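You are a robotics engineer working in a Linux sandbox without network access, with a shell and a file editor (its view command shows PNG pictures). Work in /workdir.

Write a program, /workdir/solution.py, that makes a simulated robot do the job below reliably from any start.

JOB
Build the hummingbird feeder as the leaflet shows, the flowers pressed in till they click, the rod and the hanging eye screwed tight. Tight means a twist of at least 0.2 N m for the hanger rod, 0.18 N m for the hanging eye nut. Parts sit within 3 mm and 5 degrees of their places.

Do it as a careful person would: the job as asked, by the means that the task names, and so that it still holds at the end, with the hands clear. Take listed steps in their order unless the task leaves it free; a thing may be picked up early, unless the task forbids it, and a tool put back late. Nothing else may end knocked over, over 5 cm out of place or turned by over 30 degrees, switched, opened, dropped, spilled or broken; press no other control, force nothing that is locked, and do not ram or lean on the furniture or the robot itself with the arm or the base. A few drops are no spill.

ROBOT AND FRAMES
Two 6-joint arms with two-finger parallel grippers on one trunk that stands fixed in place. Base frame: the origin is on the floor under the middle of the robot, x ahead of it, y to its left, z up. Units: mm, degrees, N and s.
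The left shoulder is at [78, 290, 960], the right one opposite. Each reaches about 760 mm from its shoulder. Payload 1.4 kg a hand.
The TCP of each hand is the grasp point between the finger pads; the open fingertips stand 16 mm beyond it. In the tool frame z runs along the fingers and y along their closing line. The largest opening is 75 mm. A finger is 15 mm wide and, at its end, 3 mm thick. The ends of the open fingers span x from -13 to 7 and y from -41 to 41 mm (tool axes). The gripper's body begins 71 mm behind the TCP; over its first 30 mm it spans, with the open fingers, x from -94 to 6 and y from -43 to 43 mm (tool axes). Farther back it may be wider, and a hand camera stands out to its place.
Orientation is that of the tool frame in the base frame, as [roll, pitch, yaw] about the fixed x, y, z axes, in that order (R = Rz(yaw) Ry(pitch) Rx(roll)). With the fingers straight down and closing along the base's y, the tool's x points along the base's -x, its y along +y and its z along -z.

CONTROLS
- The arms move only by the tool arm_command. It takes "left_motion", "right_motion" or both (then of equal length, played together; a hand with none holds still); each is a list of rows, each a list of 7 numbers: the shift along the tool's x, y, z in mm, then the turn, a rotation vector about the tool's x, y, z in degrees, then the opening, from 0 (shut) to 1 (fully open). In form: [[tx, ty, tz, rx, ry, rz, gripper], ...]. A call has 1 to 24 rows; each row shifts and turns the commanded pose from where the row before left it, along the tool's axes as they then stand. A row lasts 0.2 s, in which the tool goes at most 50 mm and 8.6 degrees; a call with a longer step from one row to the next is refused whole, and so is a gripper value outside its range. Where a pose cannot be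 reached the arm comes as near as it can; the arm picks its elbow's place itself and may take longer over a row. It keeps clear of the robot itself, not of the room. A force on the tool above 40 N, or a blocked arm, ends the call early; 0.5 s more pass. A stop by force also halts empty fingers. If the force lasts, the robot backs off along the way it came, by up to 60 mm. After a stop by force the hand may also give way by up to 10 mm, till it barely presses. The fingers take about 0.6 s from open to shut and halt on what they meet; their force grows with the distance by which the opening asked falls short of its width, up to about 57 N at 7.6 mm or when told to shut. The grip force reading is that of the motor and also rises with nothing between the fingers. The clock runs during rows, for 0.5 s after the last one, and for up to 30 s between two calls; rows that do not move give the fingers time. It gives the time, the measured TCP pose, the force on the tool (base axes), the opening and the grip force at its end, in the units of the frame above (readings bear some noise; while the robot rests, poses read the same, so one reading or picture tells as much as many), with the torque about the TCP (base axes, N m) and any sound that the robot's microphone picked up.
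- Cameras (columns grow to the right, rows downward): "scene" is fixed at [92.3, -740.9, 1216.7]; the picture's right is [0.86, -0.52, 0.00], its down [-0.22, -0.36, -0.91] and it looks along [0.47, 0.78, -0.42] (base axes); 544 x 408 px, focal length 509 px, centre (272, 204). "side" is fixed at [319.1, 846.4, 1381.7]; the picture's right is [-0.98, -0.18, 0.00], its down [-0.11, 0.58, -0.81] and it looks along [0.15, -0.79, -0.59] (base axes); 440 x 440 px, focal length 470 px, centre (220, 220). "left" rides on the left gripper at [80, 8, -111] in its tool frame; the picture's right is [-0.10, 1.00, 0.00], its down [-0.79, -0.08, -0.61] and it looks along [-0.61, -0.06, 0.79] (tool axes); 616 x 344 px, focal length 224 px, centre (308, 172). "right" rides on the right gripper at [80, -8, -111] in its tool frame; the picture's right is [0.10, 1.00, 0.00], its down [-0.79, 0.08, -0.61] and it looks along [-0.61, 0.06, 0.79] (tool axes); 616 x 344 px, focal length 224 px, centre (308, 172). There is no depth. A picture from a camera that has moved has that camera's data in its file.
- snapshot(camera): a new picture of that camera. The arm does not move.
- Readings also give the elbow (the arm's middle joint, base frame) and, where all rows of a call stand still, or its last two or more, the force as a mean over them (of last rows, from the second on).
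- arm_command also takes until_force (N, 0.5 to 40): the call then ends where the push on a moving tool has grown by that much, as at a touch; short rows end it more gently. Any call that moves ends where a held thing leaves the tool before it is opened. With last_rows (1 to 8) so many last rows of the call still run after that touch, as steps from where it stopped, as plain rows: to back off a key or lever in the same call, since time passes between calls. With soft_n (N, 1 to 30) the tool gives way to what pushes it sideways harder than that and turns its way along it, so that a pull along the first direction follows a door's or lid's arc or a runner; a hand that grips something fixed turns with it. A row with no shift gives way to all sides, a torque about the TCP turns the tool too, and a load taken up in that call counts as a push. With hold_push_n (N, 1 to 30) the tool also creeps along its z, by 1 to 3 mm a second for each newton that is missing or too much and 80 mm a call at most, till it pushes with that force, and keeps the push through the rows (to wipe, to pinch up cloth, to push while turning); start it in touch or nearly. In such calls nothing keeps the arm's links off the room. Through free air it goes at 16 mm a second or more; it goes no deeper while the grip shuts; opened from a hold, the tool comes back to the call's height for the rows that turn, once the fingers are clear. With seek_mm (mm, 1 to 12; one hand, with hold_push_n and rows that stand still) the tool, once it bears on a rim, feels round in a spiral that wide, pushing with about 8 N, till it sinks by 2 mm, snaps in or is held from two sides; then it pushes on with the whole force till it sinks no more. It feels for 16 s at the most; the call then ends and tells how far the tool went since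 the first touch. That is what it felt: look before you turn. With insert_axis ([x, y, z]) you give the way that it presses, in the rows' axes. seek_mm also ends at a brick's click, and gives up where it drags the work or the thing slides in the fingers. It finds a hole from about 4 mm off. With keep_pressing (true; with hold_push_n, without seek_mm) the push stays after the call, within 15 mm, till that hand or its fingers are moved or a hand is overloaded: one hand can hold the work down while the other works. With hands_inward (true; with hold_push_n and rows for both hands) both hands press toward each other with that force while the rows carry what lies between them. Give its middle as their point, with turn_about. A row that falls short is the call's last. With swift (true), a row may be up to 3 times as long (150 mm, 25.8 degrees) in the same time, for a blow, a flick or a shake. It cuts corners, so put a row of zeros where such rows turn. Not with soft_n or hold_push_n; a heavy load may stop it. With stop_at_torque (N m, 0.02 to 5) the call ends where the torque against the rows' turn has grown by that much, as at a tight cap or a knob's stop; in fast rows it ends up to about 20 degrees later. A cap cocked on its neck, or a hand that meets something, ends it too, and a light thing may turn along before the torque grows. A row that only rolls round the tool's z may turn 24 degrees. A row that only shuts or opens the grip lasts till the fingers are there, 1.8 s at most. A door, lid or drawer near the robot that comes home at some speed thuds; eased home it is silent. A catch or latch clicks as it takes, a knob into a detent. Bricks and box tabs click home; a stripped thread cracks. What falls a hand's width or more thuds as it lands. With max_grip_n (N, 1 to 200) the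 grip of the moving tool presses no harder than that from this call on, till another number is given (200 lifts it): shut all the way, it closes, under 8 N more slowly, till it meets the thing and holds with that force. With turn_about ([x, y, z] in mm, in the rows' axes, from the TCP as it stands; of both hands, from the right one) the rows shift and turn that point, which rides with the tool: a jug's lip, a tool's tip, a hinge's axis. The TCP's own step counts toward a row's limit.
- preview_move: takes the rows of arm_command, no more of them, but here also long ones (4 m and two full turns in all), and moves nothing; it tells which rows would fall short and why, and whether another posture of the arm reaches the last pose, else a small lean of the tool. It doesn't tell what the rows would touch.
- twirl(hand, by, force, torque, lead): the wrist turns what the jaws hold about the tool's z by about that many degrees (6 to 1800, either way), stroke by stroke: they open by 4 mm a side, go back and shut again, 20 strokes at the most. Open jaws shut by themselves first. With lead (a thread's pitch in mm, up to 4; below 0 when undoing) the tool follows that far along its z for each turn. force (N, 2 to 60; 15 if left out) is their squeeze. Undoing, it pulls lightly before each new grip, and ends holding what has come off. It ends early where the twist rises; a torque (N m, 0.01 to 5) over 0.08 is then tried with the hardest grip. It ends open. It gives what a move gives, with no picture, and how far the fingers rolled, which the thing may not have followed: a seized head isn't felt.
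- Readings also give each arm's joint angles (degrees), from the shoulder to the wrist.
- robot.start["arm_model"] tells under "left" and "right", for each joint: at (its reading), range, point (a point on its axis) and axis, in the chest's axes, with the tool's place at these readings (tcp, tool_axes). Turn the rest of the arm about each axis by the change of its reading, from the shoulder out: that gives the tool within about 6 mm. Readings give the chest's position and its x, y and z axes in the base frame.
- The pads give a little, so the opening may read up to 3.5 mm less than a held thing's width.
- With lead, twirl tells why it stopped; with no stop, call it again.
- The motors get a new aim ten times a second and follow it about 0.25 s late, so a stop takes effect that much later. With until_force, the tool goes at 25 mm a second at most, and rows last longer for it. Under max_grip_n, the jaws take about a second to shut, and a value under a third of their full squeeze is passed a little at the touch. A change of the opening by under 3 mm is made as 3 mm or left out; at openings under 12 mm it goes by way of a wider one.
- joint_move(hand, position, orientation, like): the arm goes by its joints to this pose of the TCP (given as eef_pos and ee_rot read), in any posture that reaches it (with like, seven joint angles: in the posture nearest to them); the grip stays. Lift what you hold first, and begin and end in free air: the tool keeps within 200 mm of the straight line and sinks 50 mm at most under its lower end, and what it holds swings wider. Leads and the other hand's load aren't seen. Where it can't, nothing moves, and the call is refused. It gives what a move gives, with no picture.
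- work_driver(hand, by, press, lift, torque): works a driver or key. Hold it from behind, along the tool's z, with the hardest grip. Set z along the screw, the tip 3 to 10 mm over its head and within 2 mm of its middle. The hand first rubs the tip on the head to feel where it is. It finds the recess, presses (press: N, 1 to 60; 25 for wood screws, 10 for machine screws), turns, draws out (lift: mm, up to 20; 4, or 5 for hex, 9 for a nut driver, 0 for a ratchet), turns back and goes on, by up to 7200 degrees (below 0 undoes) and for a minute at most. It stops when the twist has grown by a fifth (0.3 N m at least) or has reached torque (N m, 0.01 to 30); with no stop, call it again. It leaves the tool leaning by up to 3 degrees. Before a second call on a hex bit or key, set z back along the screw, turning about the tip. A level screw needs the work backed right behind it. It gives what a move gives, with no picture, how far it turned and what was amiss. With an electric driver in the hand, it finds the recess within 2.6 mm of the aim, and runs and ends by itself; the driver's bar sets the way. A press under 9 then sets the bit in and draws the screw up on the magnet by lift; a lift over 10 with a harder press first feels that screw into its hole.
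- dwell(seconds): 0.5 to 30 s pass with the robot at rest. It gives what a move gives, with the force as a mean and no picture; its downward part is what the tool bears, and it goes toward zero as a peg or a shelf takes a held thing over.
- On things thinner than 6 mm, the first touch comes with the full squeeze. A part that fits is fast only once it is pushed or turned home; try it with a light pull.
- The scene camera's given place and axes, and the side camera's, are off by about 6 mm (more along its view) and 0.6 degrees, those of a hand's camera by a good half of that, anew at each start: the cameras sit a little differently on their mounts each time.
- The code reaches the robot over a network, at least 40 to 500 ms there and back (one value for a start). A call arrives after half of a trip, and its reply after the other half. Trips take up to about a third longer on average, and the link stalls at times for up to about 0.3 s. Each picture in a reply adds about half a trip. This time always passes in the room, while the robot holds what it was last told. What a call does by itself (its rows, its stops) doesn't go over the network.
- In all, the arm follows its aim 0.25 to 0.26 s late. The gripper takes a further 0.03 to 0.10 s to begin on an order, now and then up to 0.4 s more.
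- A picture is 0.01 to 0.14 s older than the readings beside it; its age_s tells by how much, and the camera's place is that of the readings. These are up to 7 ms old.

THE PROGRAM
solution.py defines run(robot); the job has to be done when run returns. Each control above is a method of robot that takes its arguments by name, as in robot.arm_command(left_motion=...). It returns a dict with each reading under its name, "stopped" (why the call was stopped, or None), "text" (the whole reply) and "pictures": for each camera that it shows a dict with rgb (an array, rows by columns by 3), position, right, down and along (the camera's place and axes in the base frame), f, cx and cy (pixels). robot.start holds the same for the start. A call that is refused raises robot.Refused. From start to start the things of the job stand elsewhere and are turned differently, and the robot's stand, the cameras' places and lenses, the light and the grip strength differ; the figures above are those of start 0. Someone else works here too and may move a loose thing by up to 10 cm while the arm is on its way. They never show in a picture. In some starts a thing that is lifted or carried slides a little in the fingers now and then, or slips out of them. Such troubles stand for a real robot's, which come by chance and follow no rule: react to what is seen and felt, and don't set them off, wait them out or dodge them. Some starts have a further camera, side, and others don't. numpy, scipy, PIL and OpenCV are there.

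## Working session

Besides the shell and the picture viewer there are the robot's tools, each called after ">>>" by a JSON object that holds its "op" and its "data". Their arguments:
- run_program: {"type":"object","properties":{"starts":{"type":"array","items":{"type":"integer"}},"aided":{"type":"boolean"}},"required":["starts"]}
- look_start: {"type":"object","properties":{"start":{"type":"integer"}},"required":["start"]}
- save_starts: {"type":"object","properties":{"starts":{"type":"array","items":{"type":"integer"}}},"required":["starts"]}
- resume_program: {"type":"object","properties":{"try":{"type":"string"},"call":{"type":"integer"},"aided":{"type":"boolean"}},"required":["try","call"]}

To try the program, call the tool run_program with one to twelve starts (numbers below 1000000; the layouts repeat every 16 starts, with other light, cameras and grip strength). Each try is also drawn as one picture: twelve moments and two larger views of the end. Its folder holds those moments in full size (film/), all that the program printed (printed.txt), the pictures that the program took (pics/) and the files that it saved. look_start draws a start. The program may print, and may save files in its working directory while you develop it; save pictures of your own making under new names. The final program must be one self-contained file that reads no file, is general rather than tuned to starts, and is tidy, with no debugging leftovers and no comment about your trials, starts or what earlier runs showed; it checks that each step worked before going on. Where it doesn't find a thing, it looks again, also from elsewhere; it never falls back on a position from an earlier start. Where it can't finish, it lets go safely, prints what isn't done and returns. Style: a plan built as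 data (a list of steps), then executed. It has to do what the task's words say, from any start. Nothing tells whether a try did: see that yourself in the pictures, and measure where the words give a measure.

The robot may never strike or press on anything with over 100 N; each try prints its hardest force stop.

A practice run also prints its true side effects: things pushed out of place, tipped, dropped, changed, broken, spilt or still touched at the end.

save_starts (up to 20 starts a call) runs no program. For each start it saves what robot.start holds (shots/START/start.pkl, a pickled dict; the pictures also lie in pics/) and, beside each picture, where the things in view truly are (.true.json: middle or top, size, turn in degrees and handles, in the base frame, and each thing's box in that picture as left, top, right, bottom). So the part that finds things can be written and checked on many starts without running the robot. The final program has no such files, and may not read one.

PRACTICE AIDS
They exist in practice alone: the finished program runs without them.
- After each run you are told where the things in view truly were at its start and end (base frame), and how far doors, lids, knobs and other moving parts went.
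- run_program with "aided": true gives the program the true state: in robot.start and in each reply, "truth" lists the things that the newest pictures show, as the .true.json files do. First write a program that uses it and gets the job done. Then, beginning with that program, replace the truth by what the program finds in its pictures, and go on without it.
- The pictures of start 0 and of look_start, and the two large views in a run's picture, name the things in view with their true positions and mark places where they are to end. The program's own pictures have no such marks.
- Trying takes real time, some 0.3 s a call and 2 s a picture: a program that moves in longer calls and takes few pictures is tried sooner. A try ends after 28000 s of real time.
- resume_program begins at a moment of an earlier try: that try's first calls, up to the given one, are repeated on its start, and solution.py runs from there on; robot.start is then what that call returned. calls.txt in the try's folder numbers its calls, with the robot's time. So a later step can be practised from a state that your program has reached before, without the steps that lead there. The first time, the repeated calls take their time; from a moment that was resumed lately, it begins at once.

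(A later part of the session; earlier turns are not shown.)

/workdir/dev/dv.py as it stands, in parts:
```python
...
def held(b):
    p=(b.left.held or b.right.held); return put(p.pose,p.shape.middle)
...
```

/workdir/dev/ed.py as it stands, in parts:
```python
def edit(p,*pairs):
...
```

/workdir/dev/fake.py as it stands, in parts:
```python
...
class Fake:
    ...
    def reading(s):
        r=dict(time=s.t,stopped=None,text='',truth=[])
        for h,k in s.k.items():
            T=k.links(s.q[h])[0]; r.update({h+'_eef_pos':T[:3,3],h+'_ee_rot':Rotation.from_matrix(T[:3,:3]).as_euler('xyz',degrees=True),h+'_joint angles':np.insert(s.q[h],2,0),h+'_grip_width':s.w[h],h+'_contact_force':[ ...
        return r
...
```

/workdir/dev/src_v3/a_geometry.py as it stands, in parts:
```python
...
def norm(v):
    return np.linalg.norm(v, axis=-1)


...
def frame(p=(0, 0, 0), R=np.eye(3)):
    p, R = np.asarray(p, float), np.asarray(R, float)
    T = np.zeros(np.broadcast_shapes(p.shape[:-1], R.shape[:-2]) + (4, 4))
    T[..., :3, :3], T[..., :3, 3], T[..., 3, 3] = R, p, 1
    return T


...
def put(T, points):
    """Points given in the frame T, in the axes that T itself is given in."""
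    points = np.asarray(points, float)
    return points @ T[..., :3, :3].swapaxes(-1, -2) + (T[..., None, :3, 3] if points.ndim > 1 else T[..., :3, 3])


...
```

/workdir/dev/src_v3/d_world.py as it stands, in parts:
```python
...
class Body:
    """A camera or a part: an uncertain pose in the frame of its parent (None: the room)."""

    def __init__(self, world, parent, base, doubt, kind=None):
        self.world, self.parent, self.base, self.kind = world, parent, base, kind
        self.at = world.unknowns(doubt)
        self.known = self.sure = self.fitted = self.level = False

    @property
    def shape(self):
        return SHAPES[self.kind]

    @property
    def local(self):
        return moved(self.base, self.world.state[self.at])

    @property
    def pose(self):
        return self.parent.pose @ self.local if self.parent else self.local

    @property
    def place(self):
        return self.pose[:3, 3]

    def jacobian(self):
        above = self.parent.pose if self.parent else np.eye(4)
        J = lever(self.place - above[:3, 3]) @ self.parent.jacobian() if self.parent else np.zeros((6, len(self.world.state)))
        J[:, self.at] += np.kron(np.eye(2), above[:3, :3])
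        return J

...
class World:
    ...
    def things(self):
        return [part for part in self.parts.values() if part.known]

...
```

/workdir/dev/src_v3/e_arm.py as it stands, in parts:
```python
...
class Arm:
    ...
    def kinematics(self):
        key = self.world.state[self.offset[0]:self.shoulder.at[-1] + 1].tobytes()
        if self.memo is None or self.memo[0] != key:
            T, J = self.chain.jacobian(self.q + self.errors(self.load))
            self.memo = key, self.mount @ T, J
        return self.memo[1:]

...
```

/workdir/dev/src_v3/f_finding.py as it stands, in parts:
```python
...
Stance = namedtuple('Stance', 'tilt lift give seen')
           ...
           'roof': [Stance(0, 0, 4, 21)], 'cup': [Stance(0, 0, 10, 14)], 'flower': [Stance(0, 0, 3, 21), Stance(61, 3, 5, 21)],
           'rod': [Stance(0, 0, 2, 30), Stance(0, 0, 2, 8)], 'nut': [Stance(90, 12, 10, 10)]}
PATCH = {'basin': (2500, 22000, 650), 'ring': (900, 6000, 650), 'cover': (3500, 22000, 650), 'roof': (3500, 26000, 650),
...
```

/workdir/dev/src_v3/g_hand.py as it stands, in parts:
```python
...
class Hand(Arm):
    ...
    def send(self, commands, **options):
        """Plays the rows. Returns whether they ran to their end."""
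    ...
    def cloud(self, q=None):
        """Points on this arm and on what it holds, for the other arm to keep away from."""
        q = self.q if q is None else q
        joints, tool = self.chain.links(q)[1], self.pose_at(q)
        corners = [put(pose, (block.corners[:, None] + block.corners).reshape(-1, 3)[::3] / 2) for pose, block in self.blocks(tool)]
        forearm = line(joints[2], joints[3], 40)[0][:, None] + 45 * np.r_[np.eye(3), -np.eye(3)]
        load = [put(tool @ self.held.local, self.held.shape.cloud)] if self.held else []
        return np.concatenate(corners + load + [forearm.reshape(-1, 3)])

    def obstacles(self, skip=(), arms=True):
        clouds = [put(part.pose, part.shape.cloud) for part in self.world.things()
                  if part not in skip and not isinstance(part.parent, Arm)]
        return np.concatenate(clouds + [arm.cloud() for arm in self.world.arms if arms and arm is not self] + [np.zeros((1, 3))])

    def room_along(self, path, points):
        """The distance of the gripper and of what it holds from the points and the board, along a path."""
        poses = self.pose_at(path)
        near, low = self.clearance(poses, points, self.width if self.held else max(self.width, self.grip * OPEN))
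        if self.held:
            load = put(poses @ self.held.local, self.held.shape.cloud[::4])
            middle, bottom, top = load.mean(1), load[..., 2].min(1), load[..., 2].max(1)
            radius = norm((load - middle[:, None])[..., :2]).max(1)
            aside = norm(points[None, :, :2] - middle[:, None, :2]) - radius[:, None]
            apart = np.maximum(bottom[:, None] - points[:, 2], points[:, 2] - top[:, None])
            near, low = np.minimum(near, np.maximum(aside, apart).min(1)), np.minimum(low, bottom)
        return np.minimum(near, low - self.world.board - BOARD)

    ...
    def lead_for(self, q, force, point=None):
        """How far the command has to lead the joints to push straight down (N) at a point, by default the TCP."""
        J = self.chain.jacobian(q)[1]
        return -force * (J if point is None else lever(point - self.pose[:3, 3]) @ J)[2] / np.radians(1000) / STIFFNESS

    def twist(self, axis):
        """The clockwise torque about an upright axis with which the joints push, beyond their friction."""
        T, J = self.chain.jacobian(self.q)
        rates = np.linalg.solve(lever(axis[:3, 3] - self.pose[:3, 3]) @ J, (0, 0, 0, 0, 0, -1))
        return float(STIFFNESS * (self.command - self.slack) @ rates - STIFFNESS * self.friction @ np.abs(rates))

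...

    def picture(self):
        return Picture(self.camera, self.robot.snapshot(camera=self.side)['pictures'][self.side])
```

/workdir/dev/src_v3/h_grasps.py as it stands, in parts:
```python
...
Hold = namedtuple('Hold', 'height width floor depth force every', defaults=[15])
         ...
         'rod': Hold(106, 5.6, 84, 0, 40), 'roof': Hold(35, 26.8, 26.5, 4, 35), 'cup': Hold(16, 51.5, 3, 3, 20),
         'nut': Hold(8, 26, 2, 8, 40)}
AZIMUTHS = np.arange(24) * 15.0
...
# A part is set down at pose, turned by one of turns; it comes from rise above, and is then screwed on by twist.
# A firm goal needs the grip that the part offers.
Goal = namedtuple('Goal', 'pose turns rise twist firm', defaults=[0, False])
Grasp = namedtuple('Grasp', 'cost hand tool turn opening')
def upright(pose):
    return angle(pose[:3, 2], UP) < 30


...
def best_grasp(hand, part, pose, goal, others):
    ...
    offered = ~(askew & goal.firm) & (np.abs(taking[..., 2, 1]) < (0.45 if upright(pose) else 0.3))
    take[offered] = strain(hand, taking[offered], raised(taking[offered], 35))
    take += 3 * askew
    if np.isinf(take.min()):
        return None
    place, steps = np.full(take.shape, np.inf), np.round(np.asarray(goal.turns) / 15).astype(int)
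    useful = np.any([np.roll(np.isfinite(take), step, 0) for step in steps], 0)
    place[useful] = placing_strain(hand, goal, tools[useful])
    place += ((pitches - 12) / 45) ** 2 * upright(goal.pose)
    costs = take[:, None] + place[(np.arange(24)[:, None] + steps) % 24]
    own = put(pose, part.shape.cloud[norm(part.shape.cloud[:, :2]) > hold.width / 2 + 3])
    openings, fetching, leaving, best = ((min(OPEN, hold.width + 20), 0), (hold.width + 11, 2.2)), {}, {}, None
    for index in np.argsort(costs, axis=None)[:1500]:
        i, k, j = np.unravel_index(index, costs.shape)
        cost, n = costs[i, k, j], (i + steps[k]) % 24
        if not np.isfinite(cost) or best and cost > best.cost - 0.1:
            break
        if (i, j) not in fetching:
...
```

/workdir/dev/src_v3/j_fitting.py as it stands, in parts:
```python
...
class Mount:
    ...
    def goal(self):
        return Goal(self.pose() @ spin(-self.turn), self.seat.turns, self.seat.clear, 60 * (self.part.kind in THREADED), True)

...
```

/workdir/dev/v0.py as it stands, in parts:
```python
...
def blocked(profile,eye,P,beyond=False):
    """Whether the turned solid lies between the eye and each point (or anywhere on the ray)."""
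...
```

```bash
cd /workdir/dev; for s in 0 3 7 9 11; do echo "== $s"; grep -E "fetch (flower|rod)|dipped|TROUBLE|CHECKPOINT (flower|rod)|relay|press" /workdir/runs/015_start$s/log.txt | sed 's/np.float64//g; s/^\[\([0-9]*\) [0-9]*\] */\1 /; s/TRUE.*//; s/ real.*//; s/dipped \([-0-9.]*\) aside \([0-9.]*\) tilt.*/d\1\/\2/; s/press \([0-9]*\).*\] [0-9.]* */p\1/; s/^[0-9]* d/d/; s/^[0-9]* p/p/' | awk '/fetch/{f=1} f{printf "%s; ", $0} /CHECKPOINT|TROUBLE/{if(f)print ""}' | cut -c1-420; done
```

```text
== 0
82 fetch flower [641.3, 216.2, 747.1] ('left', (2.7), 30); d-1.41/0.62; d-5.18/1.05; p14; 130 CHECKPOINT flower0; 
133 fetch flower [384.7, -1.3, 747.2] ('left', (2.6), 23); 159 TROUBLE flower1 the left arm does not reach; 
171 fetch flower [378.3, 1.5, 747.6] ('left', (2.5), 23); d-6.06/1.95; p14; p25; 217 CHECKPOINT flower1; 
219 fetch flower [349.6, 52.9, 738.7] ('right', (3.1), 30); d0.48/2.56; d0.14/4.52; 273 TROUBLE flower2 the right arm does not reach; 
286 fetch flower [343.7, 46.7, 736.9] ('right', (3.0), 30); d1.3/5.5; d0.9/12.64; d-6.2/1.55; p14snap; 357 CHECKPOINT flower2; 
359 fetch flower [387.2, 161.1, 747.3] ('left', (3.9), 38); d-4.71/2.35; 397 TROUBLE flower3 the flower does not click; 
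409 fetch flower [381.5, 166.1, 753.2] ('left', (3.9), 38); d-4.9/0.35; p14; 448 TROUBLE flower3 the flower does not click; 
460 fetch flower [380.8, 166.5, 747.5] ('left', (3.9), 38); d0.84/11.58; d0.52/14.13; d1.18/5.03; d5.96/9.06; d6.33/5.9; d45.74/10.82; 590 TROUBLE flower3 the basin is not where it was; 
== 3
100 fetch flower [671.5, 3.6, 745.5] ('right', (6.6), 53); d-1.66/0.54; d-3.45/2.26; 144 TROUBLE flower0 the flower does not click; 
157 fetch flower [669.3, -1.4, 745.5] ('right', (6.6), 53); d-0.21/1.97; d5.53/5.02; d6.71/3.37; d6.8/3.16; d7.6/2.91; d4.38/6.1; 291 TROUBLE flower0 the flower does not go in; 
304 fetch flower [675.1, 7.4, 750.6] ('right', (6.2), 53); 314 TROUBLE flower0 the fingers missed the flower; 
== 7
130 fetch flower [475.9, -42.6, 748.6] ('right', (4.0), 30); d1.55/7.19; d-6.43/0.81; p14; 175 CHECKPOINT flower0; 
177 fetch flower [537.6, 393.1, 748.6] ('left', (1.0), 8); d-1.33/0.53; d-5.37/2.38; p14; p25; p31snap; 226 CHECKPOINT flower1; 
230 fetch flower [444.2, 159.0, 752.1] None; 230 TROUBLE flower2 no hand gets the flower to its seat; 
234 fetch flower [444.2, 158.8, 752.1] None; 234 TROUBLE flower2 no hand gets the flower to its seat; 
242 fetch flower [443.7, 158.7, 752.3] None; 242 TROUBLE flower2 no hand gets the flower to its seat; 
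== 9
80 fetch flower [664.9, -41.3, 742.1] ('right', (5.1), 45); d0.27/2.45; d-1.47/3.81; d-1.62/1.75; d-3.79/2.26; 176 TROUBLE flower0 the flower does not click; 
188 fetch flower [663.9, -52.7, 742.6] ('right', (5.0), 45); d-6.81/3.65; d-4.55/0.21; p14; 233 TROUBLE flower0 the flower does not click; 
245 fetch flower [667.3, -44.3, 742.6] ('right', (5.0), 45); d3.22/13.54; d-1.97/6.97; d-6.9/2.25; 318 TROUBLE flower0 the flower does not click; 
== 11
79 fetch flower [615.8, 159.3, 744.3] ('left', (4.7), 23); d-1.45/0.04; d-6.87/0.4; p14; p25; p31snap; 128 CHECKPOINT flower0; 
130 fetch flower [624.3, 258.5, 744.8] ('left', (2.2), 23); d-2.46/0.97; d-6.5/0.3; p14; p25snap; 173 CHECKPOINT flower1; 
175 fetch flower [355.1, -69.6, 745.7] ('left', (3.1), 25); d-1.77/2.35; d-5.03/2.4; p14; p25snap; 213 CHECKPOINT flower2; 
215 fetch flower [388.1, 214.7, 743.4] ('left', (1.8), 15); d-5.35/3.36; d0.87/2.25; d-6.96/4.23; d-0.51/2.04; d-5.91/3.61; d-1.76/1.69; d-7.46/1.62; p14; p25snap; 336 CHECKPOINT flower3; 
338 fetch rod [504.0, -261.7, 742.9] ('right', (6.1), 53); d-2.3/0.13; 387 CHECKPOINT rod; 
405 TROUBLE roof the basin is not where it was; 
432 TROUBLE roof the basin is not where it was; 
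459 TROUBLE roof the basin is not where it was; 
```

```bash
cd /workdir/dev; cat ed.py; cp -r src src_v3b; cat > /tmp/a.py <<'E'
from ed import edit
edit('d_world.py',
("""    def jacobian(self):
        above =""","""    @property
    def carried(self):
        return isinstance(self.parent, Arm) or self.parent is not None and self.parent.carried

    @property
    def cloud(self):
        \"\"\"Points on the part and on what is mounted on it, in its own frame.\"\"\"
        return np.concatenate([self.shape.cloud] + [put(part.local, part.cloud) for part in self.world.things() if part.parent is self])

    def jacobian(self):
        above ="""))
edit('f_finding.py',
("""'rod': [Stance(0, 0, 2, 30), Stance(0, 0, 2, 8)], 'nut': [Stance(90, 12, 10, 10)]}""",
"""'rod': [Stance(0, 0, 2, 30), Stance(0, 0, 2, 8), Stance(92, 14.5, 3, 40), Stance(92, 14.5, 3, 8)],
           'nut': [Stance(90, 12, 10, 10), Stance(0, 0, 3, 12)]}"""))
edit('g_hand.py',
("load = [put(tool @ self.held.local, self.held.shape.cloud)]","load = [put(tool @ self.held.local, self.held.cloud)]"),
("""if part not in skip and not isinstance(part.parent, Arm)]""","""if part not in skip and part.parent not in skip and not part.carried]"""),
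("load = put(poses @ self.held.local, self.held.shape.cloud[::4])","load = put(poses @ self.held.local, self.held.cloud[::4])"),
("    def twist(self, axis):","    def picture(self):",'''    def most_push(self):
        """The hardest push before the command leads the tool so far that the arm counts as blocked."""
        lag = self.kinematics()[1] @ self.lead_for(self.q, 1.0)
        return min(105 / norm(lag[:3]), 18 / norm(lag[3:]))

    def press(self, point, force):
        """Pushes a point of the tool straight down for a moment."""
        pushes = self.slack + np.outer((0.3, 0.6, 0.85, 1, 1, 1, 0.6, 0.3), self.lead_for(self.q, force, point))
        self.send([*pushes, self.command, self.command])

'''),
("""    @property
    def slack(self):""","""    @property
    def twist(self):
        \"\"\"The torque with which the tool turns something clockwise, seen from above.\"\"\"
        return self.reading[self.side + '_ft_torque'][2]

    @property
    def slack(self):"""))
edit('h_grasps.py',
("""         'nut': Hold(8, 26, 2, 8, 40)}""","""         'nut': Hold(8, 26, 2, 8, 40), 'basin': Hold(64, 6.6, 58.3, 4, 57)}"""),
("""# A firm goal needs the grip that the part offers.
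Goal = namedtuple('Goal', 'pose turns rise twist firm', defaults=[0, False])""",
"""# A firm goal needs the grip that the part offers. The fingers should not lean by more than lean.
Goal = namedtuple('Goal', 'pose turns rise twist firm lean', defaults=[0, False, 90])"""),
("    place += ((pitches - 12) / 45) ** 2 * upright(goal.pose)\n",
 "    place += ((pitches - 12) / 45) ** 2 * upright(goal.pose) + (np.maximum(pitches - goal.lean, 0) / 4) ** 2\n"))
E
python3 - < /tmp/a.py; grep -n "def press" -A8 src/g_hand.py
```

```text
def edit(p,*pairs):
    p='/workdir/dev/'+(p if '/' in p else 'src/'+p); s=open(p).read()
    for x in pairs:
        if len(x)==2:
            assert x[0] in s,x[0]; s=s.replace(*x)
        else:
            i=s.index(x[0]); j=s.index(x[1],i) if x[1] else len(s); s=s[:i]+x[2]+s[j:]
    open(p,'w').write(s)
285:    def press(self, point, force):
286-        """Pushes a point of the tool straight down for a moment."""
287-        pushes = self.slack + np.outer((0.3, 0.6, 0.85, 1, 1, 1, 0.6, 0.3), self.lead_for(self.q, force, point))
288-        self.send([*pushes, self.command, self.command])
289-
290-    def picture(self):
291-        return Picture(self.camera, self.robot.snapshot(camera=self.side)['pictures'][self.side])
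```

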